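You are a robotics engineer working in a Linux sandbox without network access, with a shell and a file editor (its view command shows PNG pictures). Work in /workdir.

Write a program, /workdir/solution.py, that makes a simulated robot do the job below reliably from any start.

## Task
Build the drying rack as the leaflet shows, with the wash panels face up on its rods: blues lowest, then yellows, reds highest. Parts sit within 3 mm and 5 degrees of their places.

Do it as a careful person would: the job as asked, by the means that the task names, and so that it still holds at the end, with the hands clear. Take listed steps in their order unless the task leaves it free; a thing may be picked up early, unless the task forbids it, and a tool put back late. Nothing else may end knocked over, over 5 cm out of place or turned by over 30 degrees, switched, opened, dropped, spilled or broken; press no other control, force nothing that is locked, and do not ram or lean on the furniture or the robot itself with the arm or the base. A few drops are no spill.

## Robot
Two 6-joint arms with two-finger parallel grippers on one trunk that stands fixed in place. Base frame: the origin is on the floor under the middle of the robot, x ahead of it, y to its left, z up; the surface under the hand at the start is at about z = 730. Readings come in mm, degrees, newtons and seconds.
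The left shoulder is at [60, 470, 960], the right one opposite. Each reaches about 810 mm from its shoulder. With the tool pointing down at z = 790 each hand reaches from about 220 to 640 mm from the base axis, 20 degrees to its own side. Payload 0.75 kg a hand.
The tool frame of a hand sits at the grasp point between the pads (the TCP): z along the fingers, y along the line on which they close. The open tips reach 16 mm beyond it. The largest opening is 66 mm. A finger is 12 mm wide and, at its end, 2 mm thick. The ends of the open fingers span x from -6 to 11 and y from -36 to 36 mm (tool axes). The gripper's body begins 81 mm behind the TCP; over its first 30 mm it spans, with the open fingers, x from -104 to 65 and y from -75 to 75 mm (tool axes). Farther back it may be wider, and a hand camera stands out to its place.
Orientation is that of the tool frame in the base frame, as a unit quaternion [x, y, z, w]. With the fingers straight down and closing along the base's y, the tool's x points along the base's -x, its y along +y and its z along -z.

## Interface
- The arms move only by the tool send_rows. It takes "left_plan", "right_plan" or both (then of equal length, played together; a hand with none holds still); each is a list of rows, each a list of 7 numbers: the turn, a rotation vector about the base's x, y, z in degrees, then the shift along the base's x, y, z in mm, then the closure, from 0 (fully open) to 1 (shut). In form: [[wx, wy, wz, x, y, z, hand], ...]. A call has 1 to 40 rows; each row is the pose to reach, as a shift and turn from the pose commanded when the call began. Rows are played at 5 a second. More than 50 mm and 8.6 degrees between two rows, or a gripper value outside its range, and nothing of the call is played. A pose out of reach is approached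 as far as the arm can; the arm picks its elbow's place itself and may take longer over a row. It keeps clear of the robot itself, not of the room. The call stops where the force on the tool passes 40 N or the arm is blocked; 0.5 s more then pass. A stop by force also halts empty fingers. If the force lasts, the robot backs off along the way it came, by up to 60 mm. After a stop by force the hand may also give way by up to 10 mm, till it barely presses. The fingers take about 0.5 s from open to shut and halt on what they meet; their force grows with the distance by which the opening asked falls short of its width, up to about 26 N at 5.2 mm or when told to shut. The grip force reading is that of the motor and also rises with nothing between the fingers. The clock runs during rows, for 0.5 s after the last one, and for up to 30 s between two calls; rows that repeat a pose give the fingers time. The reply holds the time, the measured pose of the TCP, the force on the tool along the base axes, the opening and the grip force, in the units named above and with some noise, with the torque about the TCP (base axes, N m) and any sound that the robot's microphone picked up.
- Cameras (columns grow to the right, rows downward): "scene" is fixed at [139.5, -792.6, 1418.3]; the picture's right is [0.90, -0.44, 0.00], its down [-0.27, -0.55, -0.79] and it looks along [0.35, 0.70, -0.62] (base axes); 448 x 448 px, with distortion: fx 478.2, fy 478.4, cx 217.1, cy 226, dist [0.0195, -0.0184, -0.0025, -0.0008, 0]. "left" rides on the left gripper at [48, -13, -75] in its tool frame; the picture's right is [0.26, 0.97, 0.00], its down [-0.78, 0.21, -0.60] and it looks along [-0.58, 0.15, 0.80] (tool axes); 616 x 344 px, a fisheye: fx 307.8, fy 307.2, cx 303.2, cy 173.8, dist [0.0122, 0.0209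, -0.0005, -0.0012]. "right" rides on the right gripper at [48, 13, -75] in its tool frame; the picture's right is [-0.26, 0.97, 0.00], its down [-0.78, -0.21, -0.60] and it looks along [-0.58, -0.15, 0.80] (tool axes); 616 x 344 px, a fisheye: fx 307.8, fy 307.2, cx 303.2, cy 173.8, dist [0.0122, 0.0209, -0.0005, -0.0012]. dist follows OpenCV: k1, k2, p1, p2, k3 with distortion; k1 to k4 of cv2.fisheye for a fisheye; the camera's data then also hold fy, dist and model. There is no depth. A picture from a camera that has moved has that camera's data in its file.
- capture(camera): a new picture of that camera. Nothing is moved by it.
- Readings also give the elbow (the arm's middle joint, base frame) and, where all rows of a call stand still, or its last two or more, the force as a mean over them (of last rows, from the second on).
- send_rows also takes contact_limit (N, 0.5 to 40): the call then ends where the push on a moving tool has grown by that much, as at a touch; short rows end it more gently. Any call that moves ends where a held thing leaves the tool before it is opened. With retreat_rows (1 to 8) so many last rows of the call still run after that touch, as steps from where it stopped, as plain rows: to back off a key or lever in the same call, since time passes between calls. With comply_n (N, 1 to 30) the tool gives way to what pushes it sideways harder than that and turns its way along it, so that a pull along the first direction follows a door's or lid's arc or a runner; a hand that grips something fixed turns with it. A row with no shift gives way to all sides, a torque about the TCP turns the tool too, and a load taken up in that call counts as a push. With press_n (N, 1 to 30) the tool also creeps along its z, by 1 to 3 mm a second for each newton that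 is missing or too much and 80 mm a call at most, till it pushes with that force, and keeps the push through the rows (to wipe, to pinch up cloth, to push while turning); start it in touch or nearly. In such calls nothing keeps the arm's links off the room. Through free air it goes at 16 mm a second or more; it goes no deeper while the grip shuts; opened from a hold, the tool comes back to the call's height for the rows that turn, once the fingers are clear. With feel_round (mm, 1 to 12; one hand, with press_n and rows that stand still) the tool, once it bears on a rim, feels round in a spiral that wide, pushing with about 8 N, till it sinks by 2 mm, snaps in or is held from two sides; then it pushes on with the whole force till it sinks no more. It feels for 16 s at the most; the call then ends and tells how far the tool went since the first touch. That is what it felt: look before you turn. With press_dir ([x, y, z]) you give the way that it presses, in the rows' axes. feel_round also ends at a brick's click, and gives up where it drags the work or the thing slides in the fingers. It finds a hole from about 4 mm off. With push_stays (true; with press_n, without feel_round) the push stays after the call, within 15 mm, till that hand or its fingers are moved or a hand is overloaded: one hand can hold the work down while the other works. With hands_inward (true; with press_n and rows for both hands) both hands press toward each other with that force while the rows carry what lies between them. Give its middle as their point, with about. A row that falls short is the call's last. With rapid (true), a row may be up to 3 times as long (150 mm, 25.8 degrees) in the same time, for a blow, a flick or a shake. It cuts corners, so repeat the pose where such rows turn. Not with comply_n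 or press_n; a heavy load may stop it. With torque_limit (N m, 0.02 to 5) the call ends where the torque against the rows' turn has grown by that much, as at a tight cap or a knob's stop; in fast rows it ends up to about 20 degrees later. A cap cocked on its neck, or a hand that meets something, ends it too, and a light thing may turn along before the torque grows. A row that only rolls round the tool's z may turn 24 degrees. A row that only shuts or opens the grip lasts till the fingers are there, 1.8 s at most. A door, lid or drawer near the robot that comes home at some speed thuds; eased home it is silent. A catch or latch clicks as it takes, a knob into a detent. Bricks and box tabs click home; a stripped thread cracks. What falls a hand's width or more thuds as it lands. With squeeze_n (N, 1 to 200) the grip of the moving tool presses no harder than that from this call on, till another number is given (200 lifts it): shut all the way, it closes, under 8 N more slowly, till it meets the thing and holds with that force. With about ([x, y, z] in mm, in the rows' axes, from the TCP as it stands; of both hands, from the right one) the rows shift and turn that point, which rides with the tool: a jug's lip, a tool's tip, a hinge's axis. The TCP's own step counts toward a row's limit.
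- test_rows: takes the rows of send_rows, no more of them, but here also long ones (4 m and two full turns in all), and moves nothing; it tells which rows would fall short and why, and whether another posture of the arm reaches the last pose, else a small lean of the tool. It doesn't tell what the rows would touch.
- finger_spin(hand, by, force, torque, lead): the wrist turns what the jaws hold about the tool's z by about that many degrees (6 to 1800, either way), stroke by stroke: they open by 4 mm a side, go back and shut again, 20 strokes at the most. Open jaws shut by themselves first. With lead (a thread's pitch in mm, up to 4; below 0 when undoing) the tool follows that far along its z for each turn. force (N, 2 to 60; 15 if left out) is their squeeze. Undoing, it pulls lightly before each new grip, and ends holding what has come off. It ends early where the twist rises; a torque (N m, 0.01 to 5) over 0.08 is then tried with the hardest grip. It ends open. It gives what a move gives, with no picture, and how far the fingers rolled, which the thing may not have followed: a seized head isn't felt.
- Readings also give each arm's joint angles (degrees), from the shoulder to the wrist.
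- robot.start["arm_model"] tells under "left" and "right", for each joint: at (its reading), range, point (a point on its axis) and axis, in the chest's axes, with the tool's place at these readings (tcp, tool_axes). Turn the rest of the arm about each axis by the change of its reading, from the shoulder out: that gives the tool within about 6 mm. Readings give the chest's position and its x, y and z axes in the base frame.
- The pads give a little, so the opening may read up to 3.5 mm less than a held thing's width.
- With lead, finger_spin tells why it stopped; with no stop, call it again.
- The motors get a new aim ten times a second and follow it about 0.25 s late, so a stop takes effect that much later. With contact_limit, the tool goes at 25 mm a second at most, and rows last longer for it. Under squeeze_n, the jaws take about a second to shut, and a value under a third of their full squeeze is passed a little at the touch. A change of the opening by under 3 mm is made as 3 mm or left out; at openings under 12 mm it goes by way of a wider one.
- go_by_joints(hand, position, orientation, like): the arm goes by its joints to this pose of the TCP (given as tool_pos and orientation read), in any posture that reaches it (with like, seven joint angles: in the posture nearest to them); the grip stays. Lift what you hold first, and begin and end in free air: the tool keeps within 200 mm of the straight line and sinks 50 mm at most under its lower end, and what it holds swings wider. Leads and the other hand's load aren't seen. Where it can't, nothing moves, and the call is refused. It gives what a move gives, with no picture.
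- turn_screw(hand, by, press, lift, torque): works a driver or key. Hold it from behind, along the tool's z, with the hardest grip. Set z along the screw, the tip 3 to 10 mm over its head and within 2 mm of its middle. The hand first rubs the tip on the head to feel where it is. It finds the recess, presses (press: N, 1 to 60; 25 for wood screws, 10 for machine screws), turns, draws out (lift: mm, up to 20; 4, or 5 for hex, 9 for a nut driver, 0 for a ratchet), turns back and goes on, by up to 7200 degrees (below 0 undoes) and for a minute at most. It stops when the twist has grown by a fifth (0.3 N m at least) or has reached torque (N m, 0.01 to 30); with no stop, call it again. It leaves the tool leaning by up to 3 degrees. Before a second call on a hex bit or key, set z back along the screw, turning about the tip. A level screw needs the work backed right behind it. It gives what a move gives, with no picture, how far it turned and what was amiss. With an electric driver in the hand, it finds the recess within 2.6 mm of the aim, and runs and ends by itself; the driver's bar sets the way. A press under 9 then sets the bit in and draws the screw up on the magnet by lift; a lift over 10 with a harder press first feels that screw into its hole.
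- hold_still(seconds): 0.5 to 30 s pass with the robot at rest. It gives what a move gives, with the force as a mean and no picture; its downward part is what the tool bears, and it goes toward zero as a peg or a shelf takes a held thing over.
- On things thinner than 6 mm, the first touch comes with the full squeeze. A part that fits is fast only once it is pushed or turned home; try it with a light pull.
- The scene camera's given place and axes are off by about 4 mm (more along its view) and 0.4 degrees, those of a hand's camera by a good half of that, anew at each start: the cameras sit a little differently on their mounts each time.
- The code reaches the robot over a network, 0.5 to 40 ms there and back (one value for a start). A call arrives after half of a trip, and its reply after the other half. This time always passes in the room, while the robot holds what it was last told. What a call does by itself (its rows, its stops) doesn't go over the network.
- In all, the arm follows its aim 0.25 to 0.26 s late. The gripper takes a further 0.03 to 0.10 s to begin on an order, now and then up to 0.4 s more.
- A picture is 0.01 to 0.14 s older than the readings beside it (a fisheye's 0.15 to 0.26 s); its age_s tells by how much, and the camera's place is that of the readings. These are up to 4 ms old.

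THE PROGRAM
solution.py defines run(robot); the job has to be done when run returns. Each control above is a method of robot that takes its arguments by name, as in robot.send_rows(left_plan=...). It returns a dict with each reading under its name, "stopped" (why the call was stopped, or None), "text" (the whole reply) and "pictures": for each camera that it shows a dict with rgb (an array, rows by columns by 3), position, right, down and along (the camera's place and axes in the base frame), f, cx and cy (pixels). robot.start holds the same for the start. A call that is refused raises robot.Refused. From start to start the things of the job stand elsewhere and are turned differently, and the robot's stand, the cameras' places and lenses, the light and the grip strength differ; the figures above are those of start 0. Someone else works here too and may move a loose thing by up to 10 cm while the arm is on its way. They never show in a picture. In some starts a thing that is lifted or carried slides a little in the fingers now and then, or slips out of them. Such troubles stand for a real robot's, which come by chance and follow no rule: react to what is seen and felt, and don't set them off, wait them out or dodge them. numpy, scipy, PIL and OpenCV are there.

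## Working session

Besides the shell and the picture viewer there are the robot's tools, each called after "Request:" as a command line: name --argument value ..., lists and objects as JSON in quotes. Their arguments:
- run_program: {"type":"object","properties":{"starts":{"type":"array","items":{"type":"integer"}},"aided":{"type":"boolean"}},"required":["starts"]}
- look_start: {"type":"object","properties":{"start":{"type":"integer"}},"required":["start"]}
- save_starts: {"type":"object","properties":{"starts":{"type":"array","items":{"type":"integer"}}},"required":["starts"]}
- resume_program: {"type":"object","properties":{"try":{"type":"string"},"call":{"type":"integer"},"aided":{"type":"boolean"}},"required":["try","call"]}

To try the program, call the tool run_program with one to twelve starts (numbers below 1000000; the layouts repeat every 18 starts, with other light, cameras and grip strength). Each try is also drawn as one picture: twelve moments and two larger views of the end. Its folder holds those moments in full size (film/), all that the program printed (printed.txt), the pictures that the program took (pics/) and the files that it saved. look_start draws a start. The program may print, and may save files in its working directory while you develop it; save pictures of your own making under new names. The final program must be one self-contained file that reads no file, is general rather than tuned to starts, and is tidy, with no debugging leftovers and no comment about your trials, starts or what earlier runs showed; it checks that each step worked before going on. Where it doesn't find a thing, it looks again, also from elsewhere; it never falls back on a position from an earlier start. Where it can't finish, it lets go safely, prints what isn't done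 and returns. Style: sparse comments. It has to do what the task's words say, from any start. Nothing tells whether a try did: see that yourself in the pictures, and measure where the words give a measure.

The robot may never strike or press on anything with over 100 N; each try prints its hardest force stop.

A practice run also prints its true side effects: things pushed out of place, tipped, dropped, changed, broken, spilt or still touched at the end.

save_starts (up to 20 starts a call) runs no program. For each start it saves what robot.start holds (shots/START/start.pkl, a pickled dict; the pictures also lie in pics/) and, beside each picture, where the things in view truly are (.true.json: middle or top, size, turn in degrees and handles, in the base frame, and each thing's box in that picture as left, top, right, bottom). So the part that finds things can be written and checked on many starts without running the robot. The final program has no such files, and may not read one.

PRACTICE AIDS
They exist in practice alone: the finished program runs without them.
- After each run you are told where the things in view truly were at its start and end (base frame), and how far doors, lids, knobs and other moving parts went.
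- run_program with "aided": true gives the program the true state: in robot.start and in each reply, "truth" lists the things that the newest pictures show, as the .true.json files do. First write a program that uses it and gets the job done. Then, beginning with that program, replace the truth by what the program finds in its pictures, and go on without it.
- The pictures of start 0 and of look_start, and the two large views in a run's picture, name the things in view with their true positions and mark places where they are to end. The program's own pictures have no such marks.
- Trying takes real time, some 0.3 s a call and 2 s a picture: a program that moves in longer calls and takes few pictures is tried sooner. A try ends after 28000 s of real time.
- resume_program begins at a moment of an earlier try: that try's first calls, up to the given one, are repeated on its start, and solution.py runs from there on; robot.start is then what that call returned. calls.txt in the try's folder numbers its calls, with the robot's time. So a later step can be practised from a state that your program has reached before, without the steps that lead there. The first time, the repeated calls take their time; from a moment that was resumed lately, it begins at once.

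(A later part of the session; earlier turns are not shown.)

View /workdir/v/l.png

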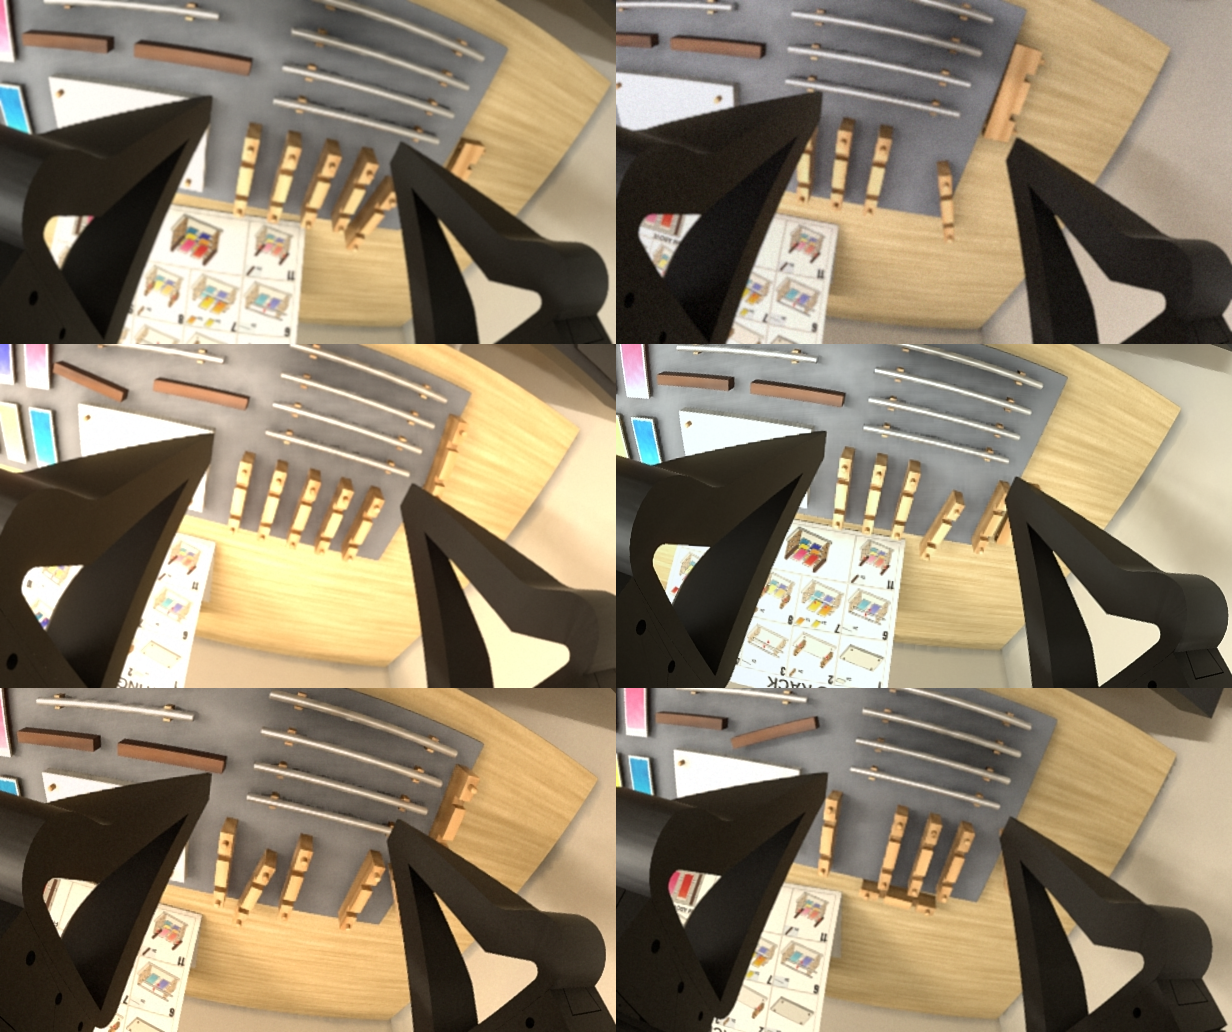

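View /workdir/v/r.png

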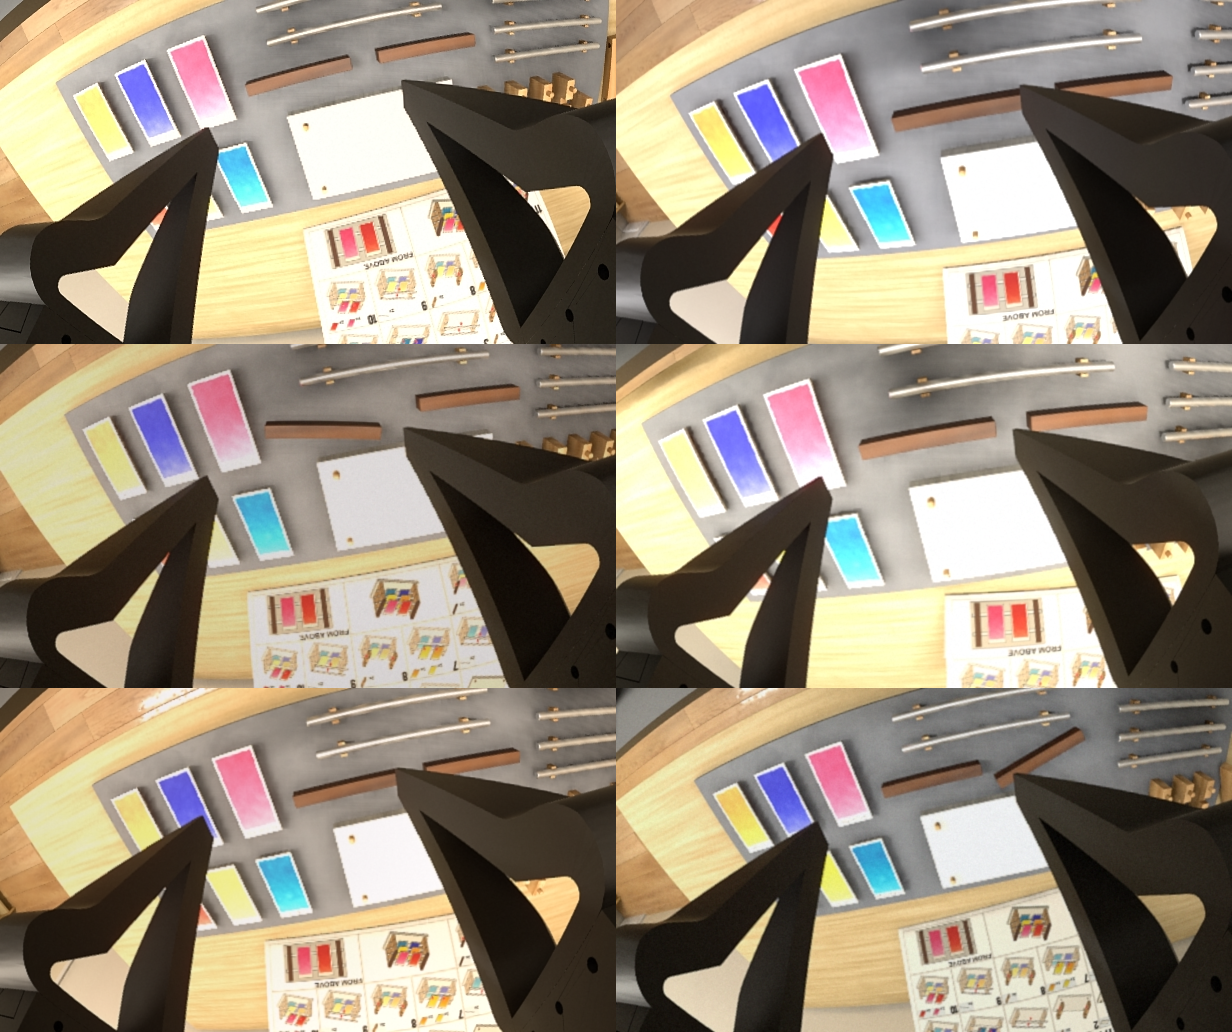

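```bash
cd /workdir; cat > solution.py <<'EOF'
import numpy as np, pickle
from scipy.spatial.transform import Rotation as Rot
DOWN=np.array([[-1.,0,0],[0,1,0],[0,0,-1]])
def R(ax,d): return Rot.from_euler(ax,d,degrees=True).as_matrix()
class Arm:
    def __init__(s,robot,h):
        s.r=robot;s.h=h
        s.p=np.array(robot.start[h+'_tool_pos']);s.R=Rot.from_quat(robot.start[h+'_orientation']).as_matrix();s.g=0
    def go(s,p,Rm,g=None,**k):
        if g is not None: s.g=g
        d=np.array(p)-s.p; w=Rot.from_matrix(Rm@s.R.T).as_rotvec(degrees=True)
        n=int(max(np.linalg.norm(d)/40,np.linalg.norm(w)/8))+1
        rows=[[*map(float,w*(i+1)/n),*map(float,d*(i+1)/n),s.g] for i in range(n)]
        rows+=[rows[-1]]
        o=s.r.send_rows(**{s.h+'_plan':rows},**k)
        s.p=np.array(p,float);s.R=Rm
        e=Rot.from_matrix(Rot.from_quat(o[s.h+'_orientation']).as_matrix()@Rm.T).as_rotvec(degrees=True)
        print(s.h,p,'err',np.round(np.array(o[s.h+'_tool_pos'])-s.p,1),e.round(1),o['stopped'],list(o['pictures']))
        return o
def run(robot):
    print([m for m in dir(robot) if not m.startswith('_')])
    L=Arm(robot,'left');Rr=Arm(robot,'right')
    L.go([350,300,1000],DOWN)
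    o=Rr.go([480,-50,950],R('y',-45)@DOWN)
    print(o['text']); print(o.keys())
    o=robot.capture(camera='right'); print(o['text']); print(o.keys())
    for p in ([560,-90,860],[560,-10,860],[560,70,860],[600,70,940],[600,-10,940],[600,-90,940]):
        Rr.go(p,R('y',-45)@DOWN); robot.capture(camera='right')
    Rr.go([480,-50,950],R('y',-45)@DOWN)
    Rr.go([480,-50,900],DOWN);robot.capture(camera='right')
    Rr.go([400,-250,950],DOWN);robot.capture(camera='right')
    L.go([520,190,900],DOWN);robot.capture(camera='left')
    L.go([520,120,830],DOWN);robot.capture(camera='left')
    L.go([470,420,900],DOWN);robot.capture(camera='left')
    L.go([470,426,800],DOWN);robot.capture(camera='left')
    L.go([380,240,830],DOWN);robot.capture(camera='left')
EOF
```

```text
(no output)
```

Request:
run_program --starts '[0]' --aided true

```text
start 0: the program ran to its end; ended at 25 s after 30 calls; force stops 0; side effects: none; picture: runs/003_start0/film.png
truly, at the start (base frame, mm): notched side middle [525.0, 120.0, 765.0], turned -90.0 degrees; rack rod middle [300.0, 240.0, 754.0], turned -90.0 degrees; ultramarine wash panel middle [364.0, -330.0, 753.0], turned -90.0 degrees; notched side middle [525.0, 168.0, 765.0], turned -90.0 degrees; rack rod middle [340.0, 240.0, 754.0], turned -90.0 degrees; phthalo blue wash panel middle [516.0, -245.0, 753.0], turned -90.0 degrees; notched side middle [525.0, 216.0, 765.0], turned -90.0 degrees; rack rod middle [380.0, 240.0, 754.0], turned -90.0 degrees; gamboge wash panel middle [364.0, -415.0, 753.0], turned -90.0 degrees; notched side middle [525.0, 264.0, 765.0], turned -90.0 degrees; rack rod middle [420.0, 240.0, 754.0], turned -90.0 degrees; lemon yellow wash panel middle [516.0, -330.0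, 753.0], turned -90.0 degrees; notched side middle [562.0, 307.0, 765.0], turned 83.0 degrees; rack rod middle [300.0, -45.0, 754.0], turned -90.0 degrees; scarlet wash panel middle [516.0, -415.0, 753.0], turned -90.0 degrees; notched side middle [477.0, 426.0, 738.0], turned 6.0 degrees
truly, at the end (base frame, mm): notched side middle [525.0, 120.0, 765.0], turned -90.0 degrees; rack rod middle [300.0, 240.0, 754.0], turned -90.0 degrees; ultramarine wash panel middle [364.0, -330.0, 753.0], turned -90.0 degrees; notched side middle [525.0, 168.0, 765.0], turned -90.0 degrees; rack rod middle [340.0, 240.0, 754.0], turned -90.0 degrees; phthalo blue wash panel middle [516.0, -245.0, 753.0], turned -90.0 degrees; notched side middle [525.0, 216.0, 765.0], turned -90.0 degrees; rack rod middle [380.0, 240.0, 754.0], turned -90.0 degrees; gamboge wash panel middle [364.0, -415.0, 753.0], turned -90.0 degrees; notched side middle [525.0, 264.0, 765.0], turned -90.0 degrees; rack rod middle [420.0, 240.0, 754.0], turned -90.0 degrees; lemon yellow wash panel middle [516.0, -330.0, 753.0], turned -90.0 degrees; notched side middle [562.0, 307.0, 765.0], turned 83.0 degrees; rack rod middle [300.0, -45.0, 754.0], turned -90.0 degrees; scarlet wash panel middle [516.0, -415.0, 753.0], turned -90.0 degrees; notched side middle [477.0, 426.0, 738.0], turned 6.0 degrees
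['Refused', 'start']
left [350, 300, 1000] err [ 2.2 -1.6  1. ] [-0.1  0.3  0.1] None []
right [480, -50, 950] err [ 0.9 -5.  -2.8] [-0.5  0.3  0.4] None []
time_s: 3.5
left_tool_pos: [351.9, 298.6, 1000.6]
left_orientation: [-0.001, 1.0, -0.001, -0.003]
left_force: [2.0, -1.6, 0.7]
left_wrist_torque: [0.08, 0.04, 0.05]
left_opening: 66.0
left_grip_force: 0.0
left_joint angles: [30.3, -2.6, 0.0, 104.6, 0.3, 78.3, 30.3]
left_elbow: [99.2, 447.1, 1262.1]
right_tool_pos: [480.9, -55.0, 947.2]
right_orientation: [-0.005, 0.925, -0.003, 0.38]
right_force: [-0.5, -2.2, 0.2]
right_wrist_torque: [-0.04, 0.05, -0.02]
right_opening: 66.0
right_grip_force: 0.0
right_joint angles: [56.0, 33.3, 0.0, 73.9, -46.0, 54.1, 77.0]
right_elbow: [180.0, -291.8, 1177.9]
right joints allow a turn about the tool's z of: [90.0, -250.0]
chest position: [0.1, 0.1, 959.9]
chest axes: [[1.0, 0.0, 0.0], [0.0, 1.0, 0.0], [0.0, 0.0, 1.0]]
dict_keys(['stopped', 'text', 'time_s', 'left_tool_pos', 'left_orientation', 'left_force', 'left_wrist_torque', 'left_opening', 'left_grip_force', 'left_joint angles', 'left_elbow', 'right_tool_pos', 'right_orientation', 'right_force', 'right_wrist_torque', 'right_opening', 'right_grip_force', 'right_joint angles', 'right_elbow', "right joints allow a turn about the tool's z of", 'chest position', 'chest axes', 'truth', 'pictures'])
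taken
dict_keys(['stopped', 'text', 'taken', 'truth', 'pictures'])
right [560, -90, 860] err [-4.1 -2.8 -4.1] [-0.5  0.5  0.9] None []
right [560, -10, 860] err [-2.2 -3.7 -4.5] [-0.2  0.3  0.5] None []
right [560, 70, 860] err [ -3.  -51.6  -3.9] [0.  0.1 0.5] None []
right [600, 70, 940] err [-43.4 -51.  -81. ] [-0.3  0.2  1.1] None []
right [600, -10, 940] err [-45.3 -59.3 -97.3] [-1.8  1.7  1.1] None []
right [600, -90, 940] err [-41.1 -53.8 -86.9] [-0.7  1.   1.1] None []
right [480, -50, 950] err [-39.3 -52.5 -81. ] [-0.7  0.3  1.1] None []
right [480, -50, 900] err [-41.8 -54.3 -71.6] [0.3 0.  0. ] None []
right [400, -250, 950] err [-39.6 -49.  -72.4] [0.6 0.3 0.1] None []
left [520, 190, 900] err [-1.8  2.7 -0.8] [-0.1  0.3  0. ] None []
left [520, 120, 830] err [-4.2  1.7 -0.1] [ 0.   0.5 -0.3] None []
left [470, 420, 900] err [-0.7  0.  -2.4] [-0.6  0.6  0.2] None []
left [470, 426, 800] err [-0.3 -2.8  4.6] [-0.8 -0.3  0. ] None []
left [380, 240, 830] err [-4.8  3.7 -4.9] [ 0.3  1.  -0.2] None []
```

```bash
cd /workdir; ls runs/003_start0 runs/003_start0/pics runs/003_start0/film; cat runs/003_start0/calls.txt | head -40; cat > mont.py <<'EOF'
import sys,cv2,numpy as np
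def mont(files,out,cols=2,scale=1.0,crop=None):
    ims=[]
    for f in files:
        im=cv2.imread(f)
        if crop: im=im[crop[1]:crop[3],crop[0]:crop[2]]
        if scale!=1: im=cv2.resize(im,None,fx=scale,fy=scale,interpolation=cv2.INTER_CUBIC if scale>1 else cv2.INTER_AREA)
        im=im.copy()
        cv2.putText(im,f.split('/')[-1][:-4],(3,12),0,0.45,(0,0,0),3);cv2.putText(im,f.split('/')[-1][:-4],(3,12),0,0.45,(0,255,0),1)
        ims.append(im)
    h=max(i.shape[0] for i in ims);w=max(i.shape[1] for i in ims)
    rows=(len(ims)+cols-1)//cols
    g=np.zeros((rows*h,cols*w,3),np.uint8)
    for k,i in enumerate(ims): g[k//cols*h:k//cols*h+i.shape[0],k%cols*w:k%cols*w+i.shape[1]]=i
    cv2.imwrite(out,g)
if __name__=='__main__':
    mont(sys.argv[4:],sys.argv[1],int(sys.argv[2]),float(sys.argv[3]))
EOF
python3 mont.py v/a.png 2 1 $(ls runs/003_start0/pics/*right.png | tail -n +2| head -8)
```

```text
runs/003_start0:
calls.txt
film
film.png
pics
printed.txt
solution.py

runs/003_start0/film:
00_0s.png
01_0s.png
02_6s.png
03_6s.png
04_12s.png
05_12s.png
06_18s.png
07_18s.png
08_25s.png
09_25s.png
10_25s.png
11_25s.png

runs/003_start0/pics:
000_left.json
000_left.png
000_right.json
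000_right.png
000_scene.json
000_scene.png
003_right.json
003_right.png
005_right.json
005_right.png
008_right.json
008_right.png
010_right.json
010_right.png
012_right.json
012_right.png
014_right.json
014_right.png
016_right.json
016_right.png
020_right.json
020_right.png
022_right.json
022_right.png
025_left.json
025_left.png
027_left.json
027_left.png
029_left.json
029_left.png
031_left.json
031_left.png
034_left.json
034_left.png
1 1.5 s send_rows
2 3.5 s send_rows
3 3.5 s capture
4 5.0 s send_rows
5 5.0 s capture
6 6.3 s send_rows
7 6.3 s capture
8 7.2 s send_rows
9 7.2 s capture
10 8.0 s send_rows
11 8.0 s capture
12 9.3 s send_rows
13 9.3 s capture
14 10.6 s send_rows
15 10.6 s capture
16 12.2 s send_rows
17 14.1 s send_rows
18 14.1 s capture
19 16.0 s send_rows
20 16.0 s capture
21 17.9 s send_rows
22 17.9 s capture
23 19.3 s send_rows
24 19.3 s capture
25 21.6 s send_rows
26 21.6 s capture
27 22.9 s send_rows
28 22.9 s capture
29 24.9 s send_rows
30 24.9 s capture
```

View /workdir/v/a.png

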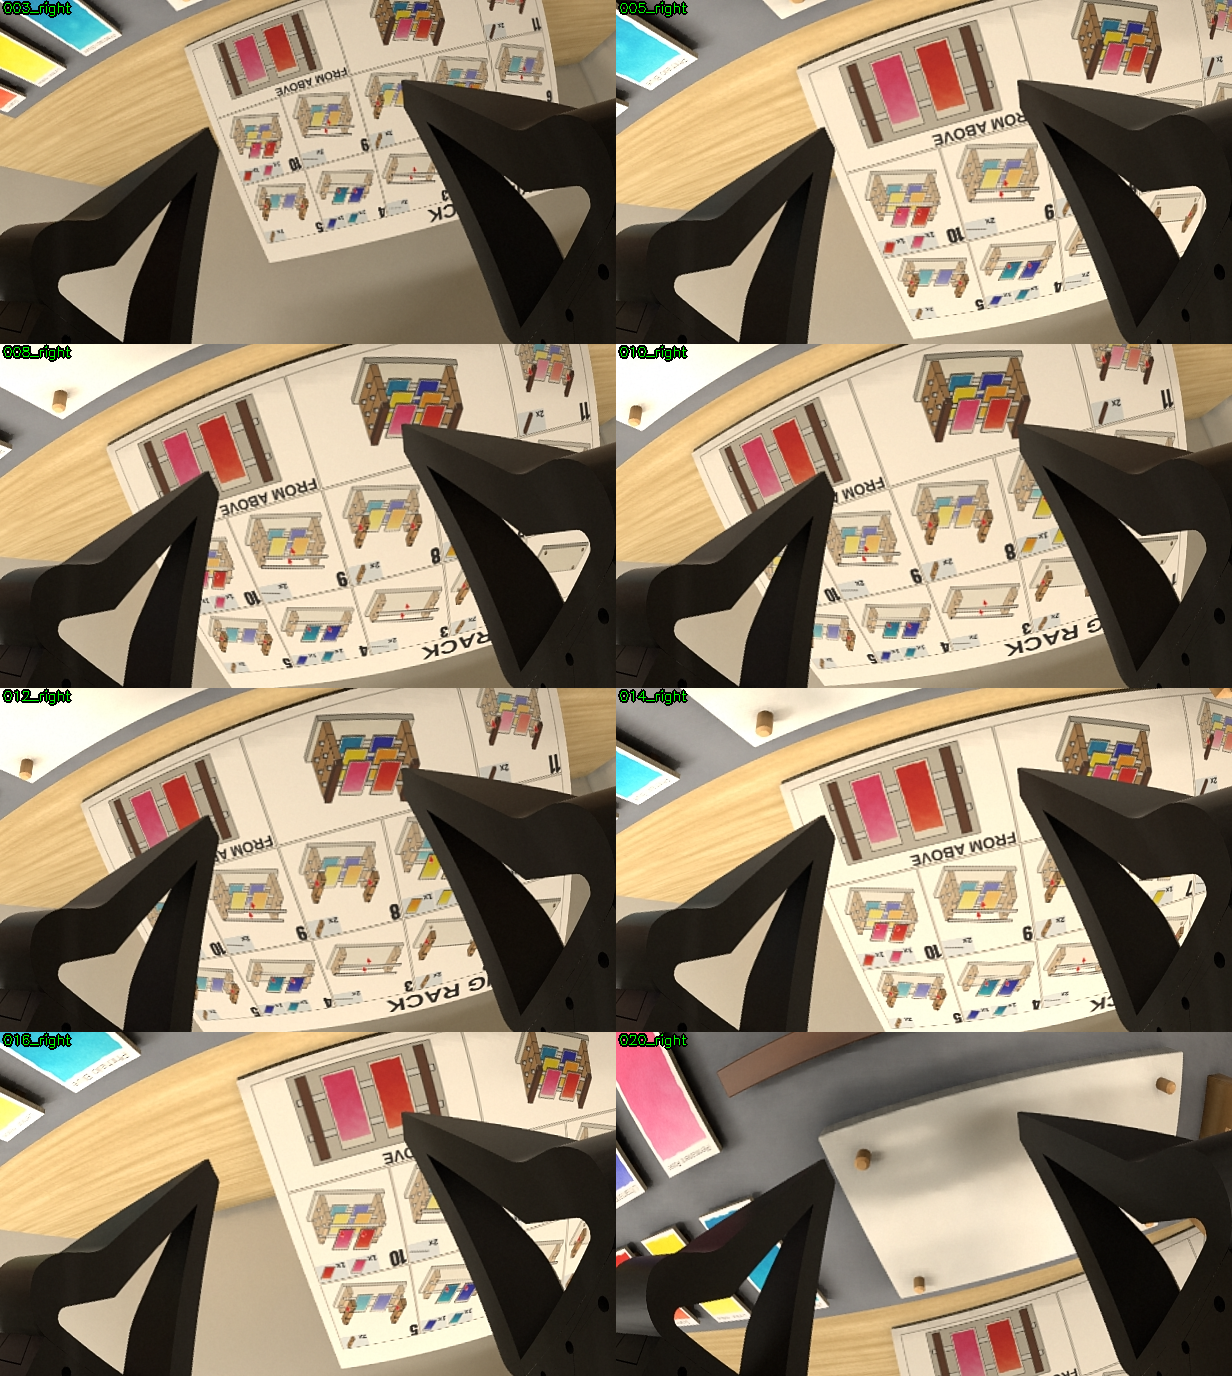

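```bash
cd /workdir; python3 -c "
import cv2,numpy as np
a=cv2.imread('runs/003_start0/pics/012_right.png')[0:344,150:600]
b=cv2.imread('runs/003_start0/pics/016_right.png')[0:344,150:600]
g=np.vstack([cv2.resize(cv2.rotate(x,cv2.ROTATE_180),None,fx=2.2,fy=2.2,interpolation=cv2.INTER_CUBIC) for x in (a,b)])
cv2.imwrite('v/b.png',g)
"; python3 mont.py v/a.png 2 1 $(ls runs/003_start0/pics/*left.png | tail -n +2| head -8) runs/003_start0/pics/022_right.png
```

```text
(no output)
```

View /workdir/v/b.png

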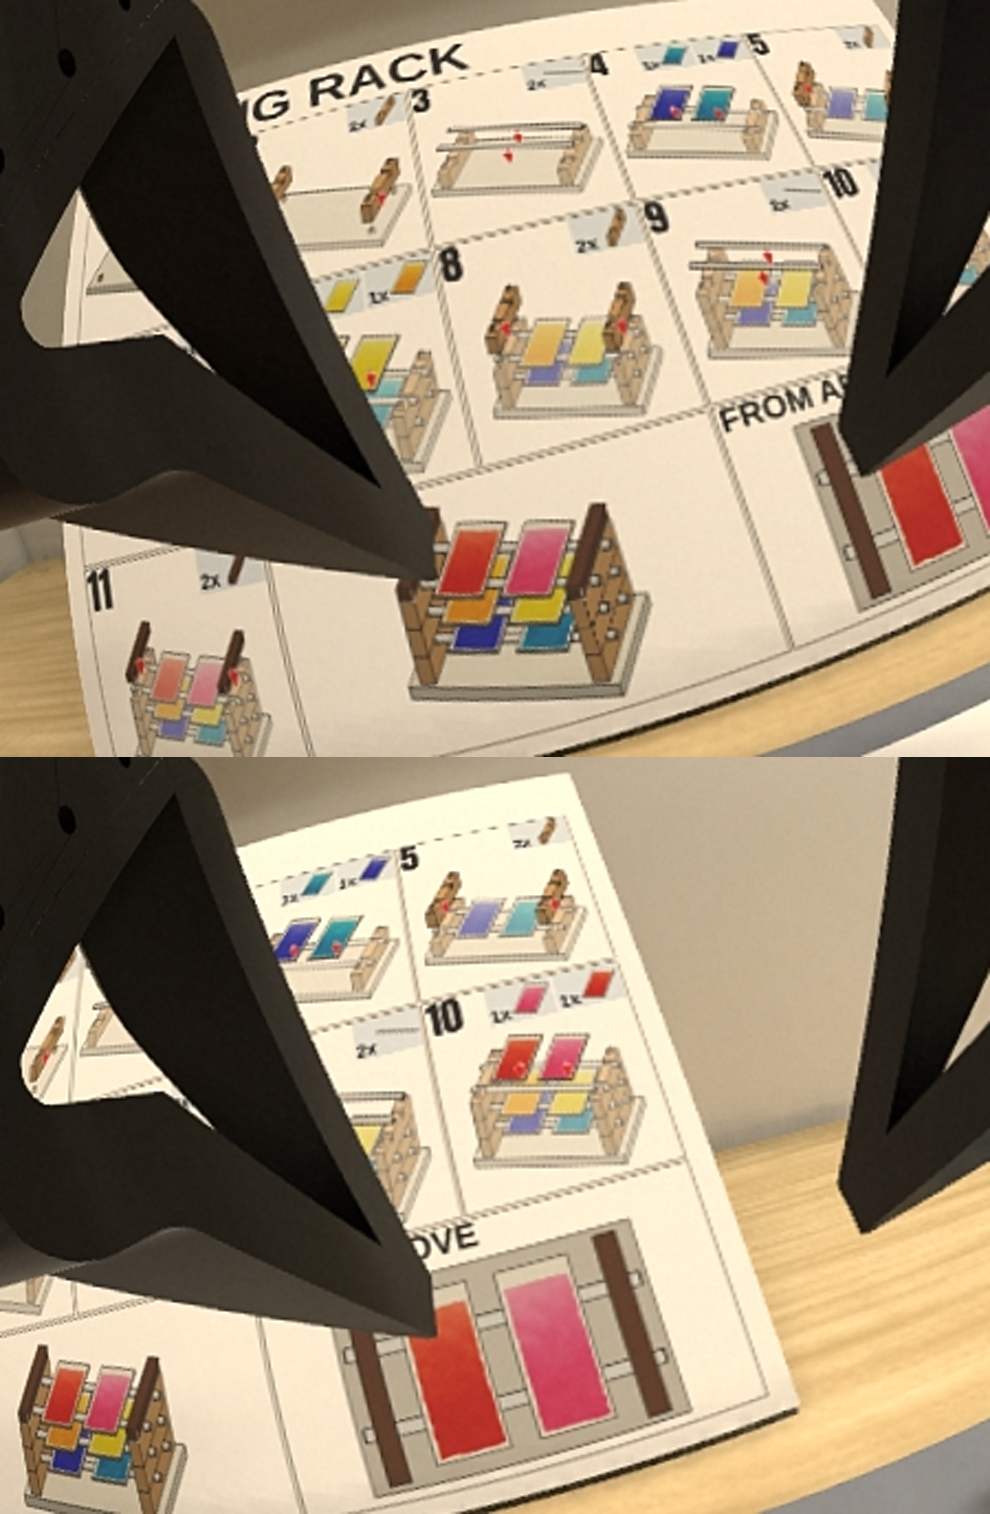

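View /workdir/v/a.png

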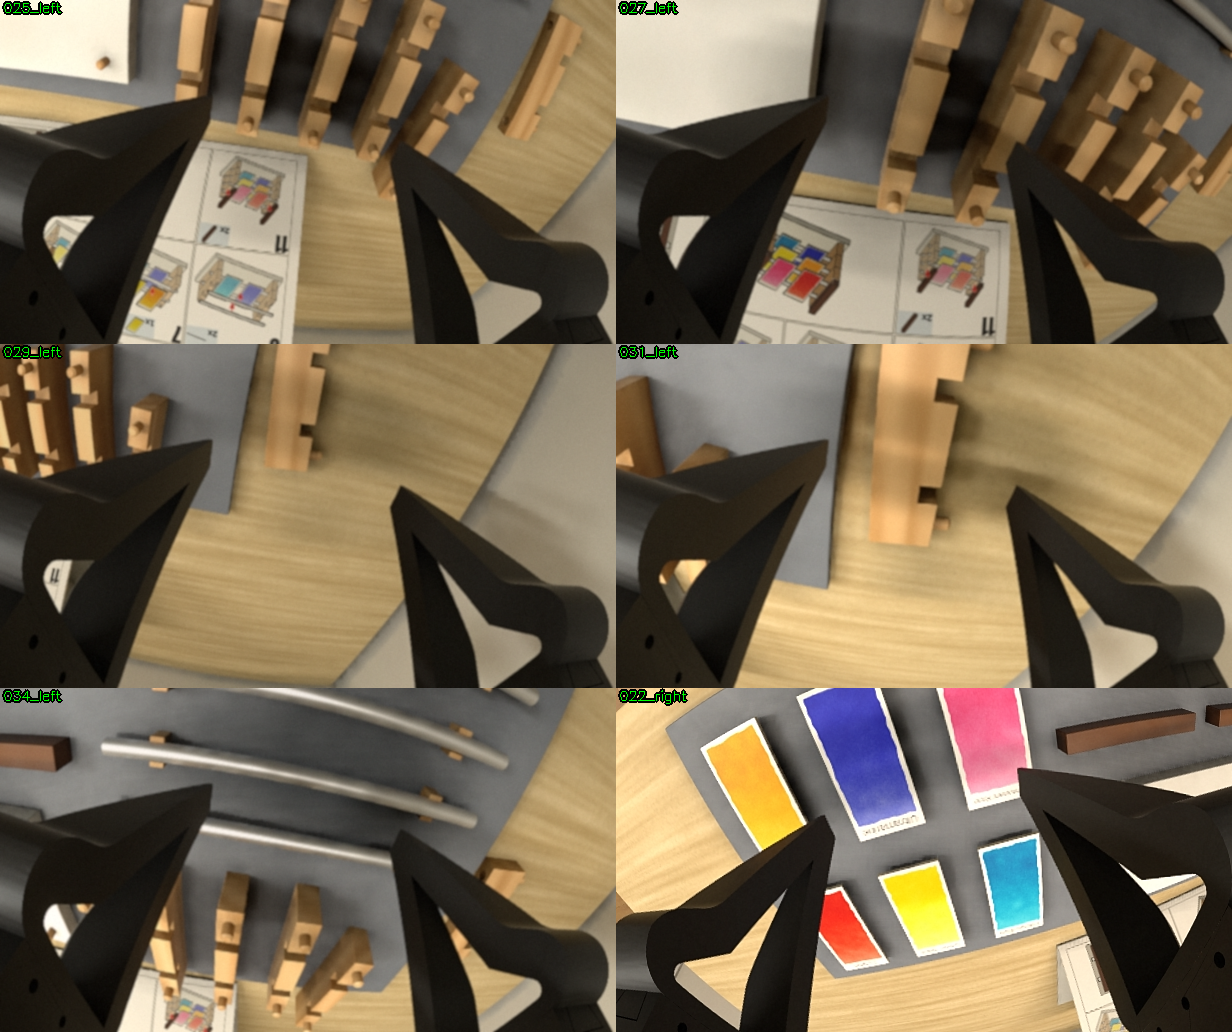

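View /workdir/runs/003_start0/film.png

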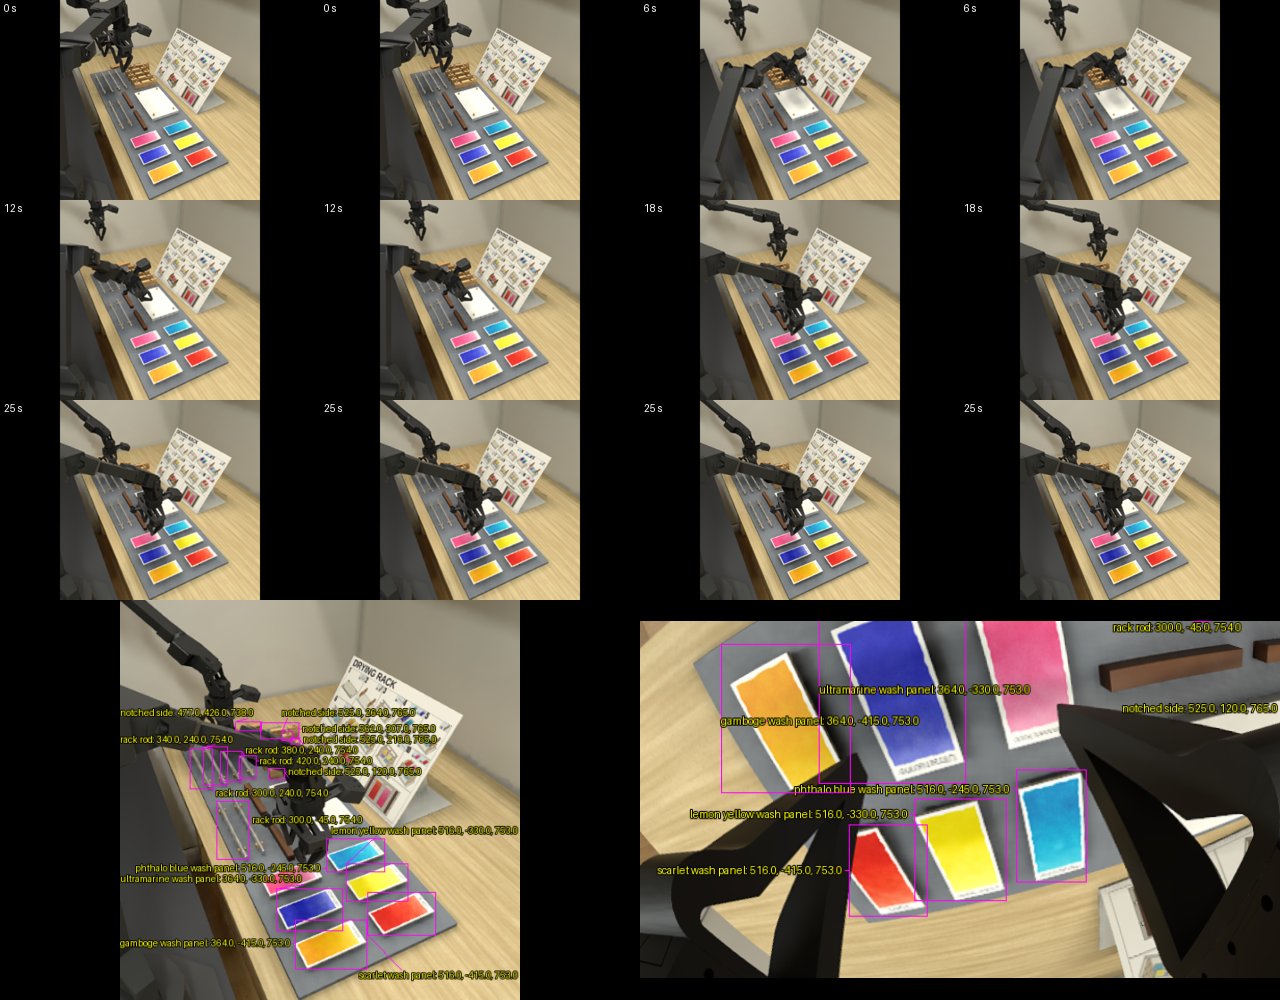

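```bash
cd /workdir
cat > cam0.py <<'EOF'
import numpy as np, json, cv2
def load(f):
    d=json.load(open(f[:-4]+'.json')); d['rgb']=cv2.imread(f)[:,:,::-1].copy()
    for k in('position','right','down','along','dist'): d[k]=np.array(d[k])
    return d
def ray(c,uv):
    uv=np.array(uv,float).reshape(-1,1,2);K=np.array([[c['f'],0,c['cx']],[0,c['fy'],c['cy']],[0,0,1]])
    n=(cv2.fisheye.undistortPoints(uv,K,c['dist']) if c['model']=='fisheye' else cv2.undistortPoints(uv,K,c['dist'])).reshape(-1,2)
    return n[:,:1]*c['right']+n[:,1:]*c['down']+c['along']
def back(c,uv,z):
    r=ray(c,uv);return c['position']+r*((z-c['position'][2])/r[:,2:])
EOF
python3 -c "
from cam0 import *
np.set_printoptions(precision=1,suppress=True)
c=load('shots/0/pics/000_scene.png')
f=lambda p,z: print(back(c,(np.array(p)+.5)/3-.5,z))
print('ultra');f([[525,1040],[707,968],[748,1030],[563,1107]],755)
print('rose');f([[472,935],[644,873],[680,928],[505,995]],755)
print('base');f([[499,627],[661,583],[798,741],[621,801]],754)
print('pegs');f([[529,625],[651,592],[762,723],[629,765]],764)
print('mat');f([[204,497],[603,1337],[1133,1087]],742)
print('cap');f([[415,620],[433,614],[494,710],[475,716],[492,742],[511,736],[588,857],[567,864]],756)
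print('rod');f([[383,664],[481,841],[332,679],[424,860]],754)
print('leaflet');f([[634,508],[920,766]],730)
"; python3 -c "
import cv2
a=cv2.imread('/workdir/runs/003_start0/pics/027_left.png')[0:240,230:616]
b=cv2.imread('/workdir/runs/003_start0/pics/031_left.png')[0:240,130:516]
import numpy as np
cv2.imwrite('/workdir/v/b.png',cv2.resize(np.vstack([a,b]),None,fx=2.5,fy=2.5,interpolation=cv2.INTER_CUBIC))"
```

```text
ultra
[[ 301.5 -301.4  755. ]
 [ 418.6 -300.7  755. ]
 [ 418.2 -351.3  755. ]
 [ 303.1 -351.8  755. ]]
rose
[[ 302.4 -214.4  755. ]
 [ 419.2 -213.9  755. ]
 [ 418.6 -265.5  755. ]
 [ 303.3 -266.4  755. ]]
base
[[ 434.5   76.7  754. ]
 [ 575.7   75.1  754. ]
 [ 574.4 -145.2  754. ]
 [ 435.1 -145.8  754. ]]
pegs
[[ 451.8   55.8  764. ]
 [ 556.3   54.2  764. ]
 [ 555.  -126.8  764. ]
 [ 451.  -125.4  764. ]]
mat
[[ 273.7  395.8  742. ]
 [ 271.9 -470.9  742. ]
 [ 597.5 -472.3  742. ]]
cap
[[ 377.8  111.9  756. ]
 [ 393.2  113.4  756. ]
 [ 392.8  -19.7  756. ]
 [ 378.   -20.   756. ]
 [ 378.5  -52.3  756. ]
 [ 393.   -52.2  756. ]
 [ 392.6 -186.   756. ]
 [ 378.  -185.8  756. ]]
rod
[[ 338.2   71.1  754. ]
 [ 336.6 -139.8  754. ]
 [ 298.3   70.2  754. ]
 [ 297.5 -139.8  754. ]]
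leaflet
[[ 623.3  225.4  730. ]
 [ 654.6 -184.6  730. ]]
```

View /workdir/v/b.png

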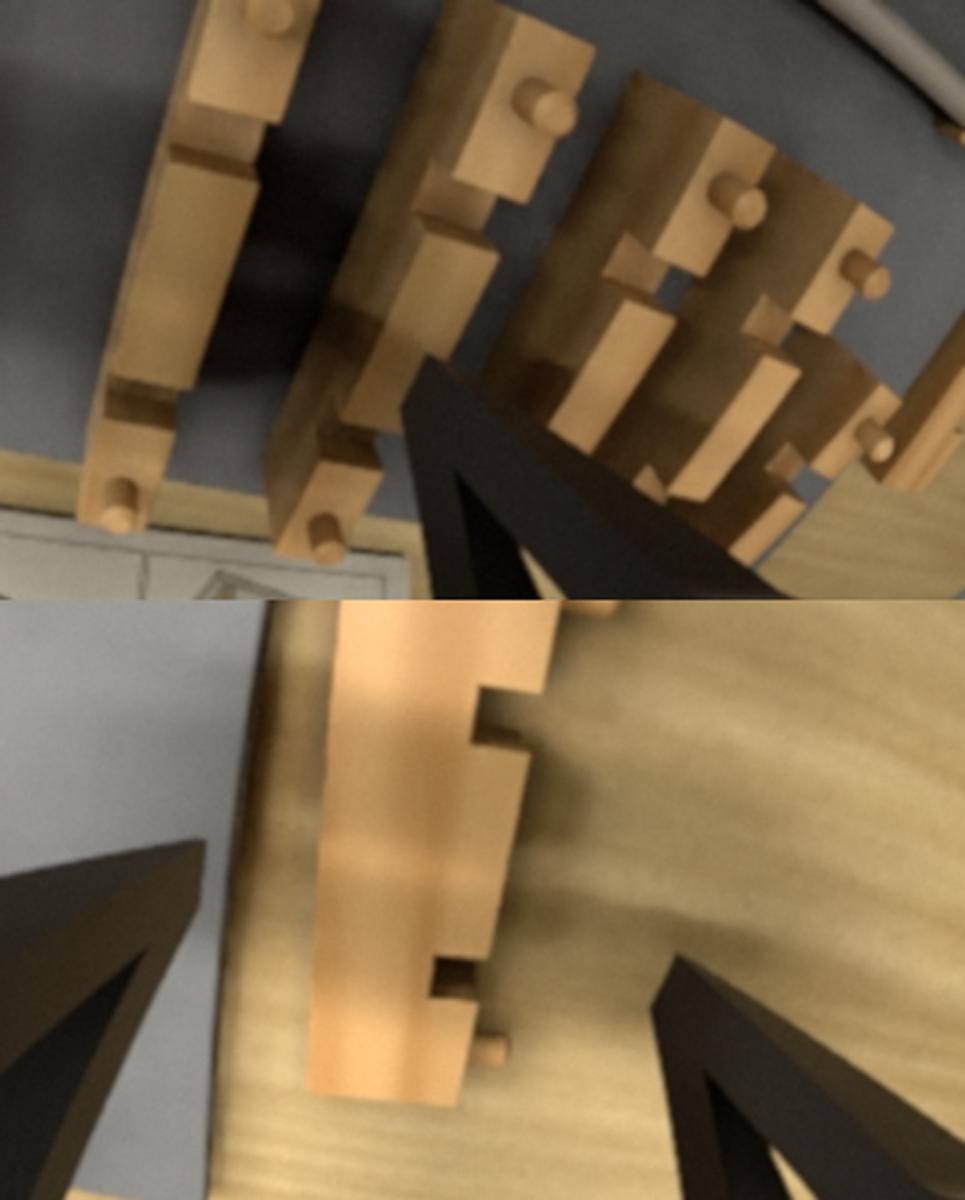

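```bash
cd /workdir; mkdir -p src; cat > src/explore_base.py <<'EOF'
import numpy as np, pickle, time
from scipy.spatial.transform import Rotation as Rot
np.set_printoptions(precision=1,suppress=True,linewidth=200)
DOWN=np.array([[-1.,0,0],[0,1,0],[0,0,-1]])
def R(ax,d): return Rot.from_euler(ax,d,degrees=True).as_matrix()
LOG=[]
class Arm:
    def __init__(s,robot,h):
        s.r=robot;s.h=h;s.o=robot.start
        s.p=np.array(robot.start[h+'_tool_pos']);s.R=Rot.from_quat(robot.start[h+'_orientation']).as_matrix();s.g=0
        s.sh=np.array([60,470 if h=='left' else -470,960.])
    def ok(s,p,Rm): return np.linalg.norm(np.array(p)-200*Rm[:,2]-s.sh)<600
    def go(s,p,Rm,g=None,step=40,hold=1,quiet=False,**k):
        if not s.ok(p,Rm):
            print('skip',p);return None
        if g is not None: s.g=g
        d=np.array(p)-s.p; w=Rot.from_matrix(Rm@s.R.T).as_rotvec(degrees=True)
        n=min(40-hold,int(max(np.linalg.norm(d)/step,np.linalg.norm(w)/8))+1)
        rows=[[*map(float,w*(i+1)/n),*map(float,d*(i+1)/n),s.g] for i in range(n)]
        rows+=[rows[-1]]*hold
        o=s.r.send_rows(**{s.h+'_plan':rows},**k);s.o=o
        s.p=np.array(p,float);s.R=Rm
        e=Rot.from_matrix(Rot.from_quat(o[s.h+'_orientation']).as_matrix()@Rm.T).as_rotvec(degrees=True)
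        if not quiet: print(s.h,np.array(p),'err',np.array(o[s.h+'_tool_pos'])-s.p,e,'F',o[s.h+'_force'],o[s.h+'_opening'],o['stopped'])
        LOG.append(('go',s.h,s.p,s.R,{k:v for k,v in o.items() if k not in('pictures','truth','text')}))
        return o
    def cap(s,cam=None):
        o=s.r.capture(camera=cam or s.h)
        LOG.append(('cap',cam or s.h,o['pictures'][cam or s.h],{k:v for k,v in s.o.items() if k not in('pictures','truth','text')},o.get('truth')))
def save(robot):
    pickle.dump((dict(robot.start),LOG),open('log.pkl','wb'))
EOF
cat src/explore_base.py > solution.py; cat >> solution.py <<'EOF'
def run(robot):
    t0=time.time()
    L=Arm(robot,'left');Rr=Arm(robot,'right')
    tr=[t for t in robot.start['truth']['things']] if isinstance(robot.start['truth'],dict) else robot.start['truth']
    x0=min(t['centre'][0] for t in tr if t['name']=='rack rod')-300
    y0=max(t['centre'][1] for t in tr if t['name']=='rack rod')-240
    print(x0,y0)
    rng=np.random.default_rng(1)
    for A,B,sg in((L,Rr,1),(Rr,L,-1)):
        B.go([330,-sg*400,1020],DOWN)
        n=0
        while n<22:
            p=np.array([rng.uniform(340,540)+x0*.7,sg*rng.uniform(-30,330)+y0*.5,rng.uniform(860,950)])
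            yaw=rng.choice([0,0,0,-sg*90,-sg*45,sg*20])+rng.uniform(-10,10)
            tilt=rng.choice([-25,-15,0,0,15,30])
            Rm=R('y',-tilt)@R('x',rng.uniform(-8,8))@R('z',yaw)@DOWN
            if not A.ok(p,Rm): continue
            A.go(p,Rm,hold=2);A.cap();n+=1
        A.go([400,sg*200,900],DOWN)
        for ax in range(3):
            for d in (1,1,1,1,2,2,-1,-1,-1,-2,-2,-2,-2):
                A.go(A.p+np.eye(3)[ax]*d,DOWN,hold=0)
    print(robot.test_rows(right_plan=[[0,0,0,100,0,0,0],[0,0,0,400,0,0,0]]))
    print('time',time.time()-t0)
    save(robot)
EOF
```

```text
(no output)
```

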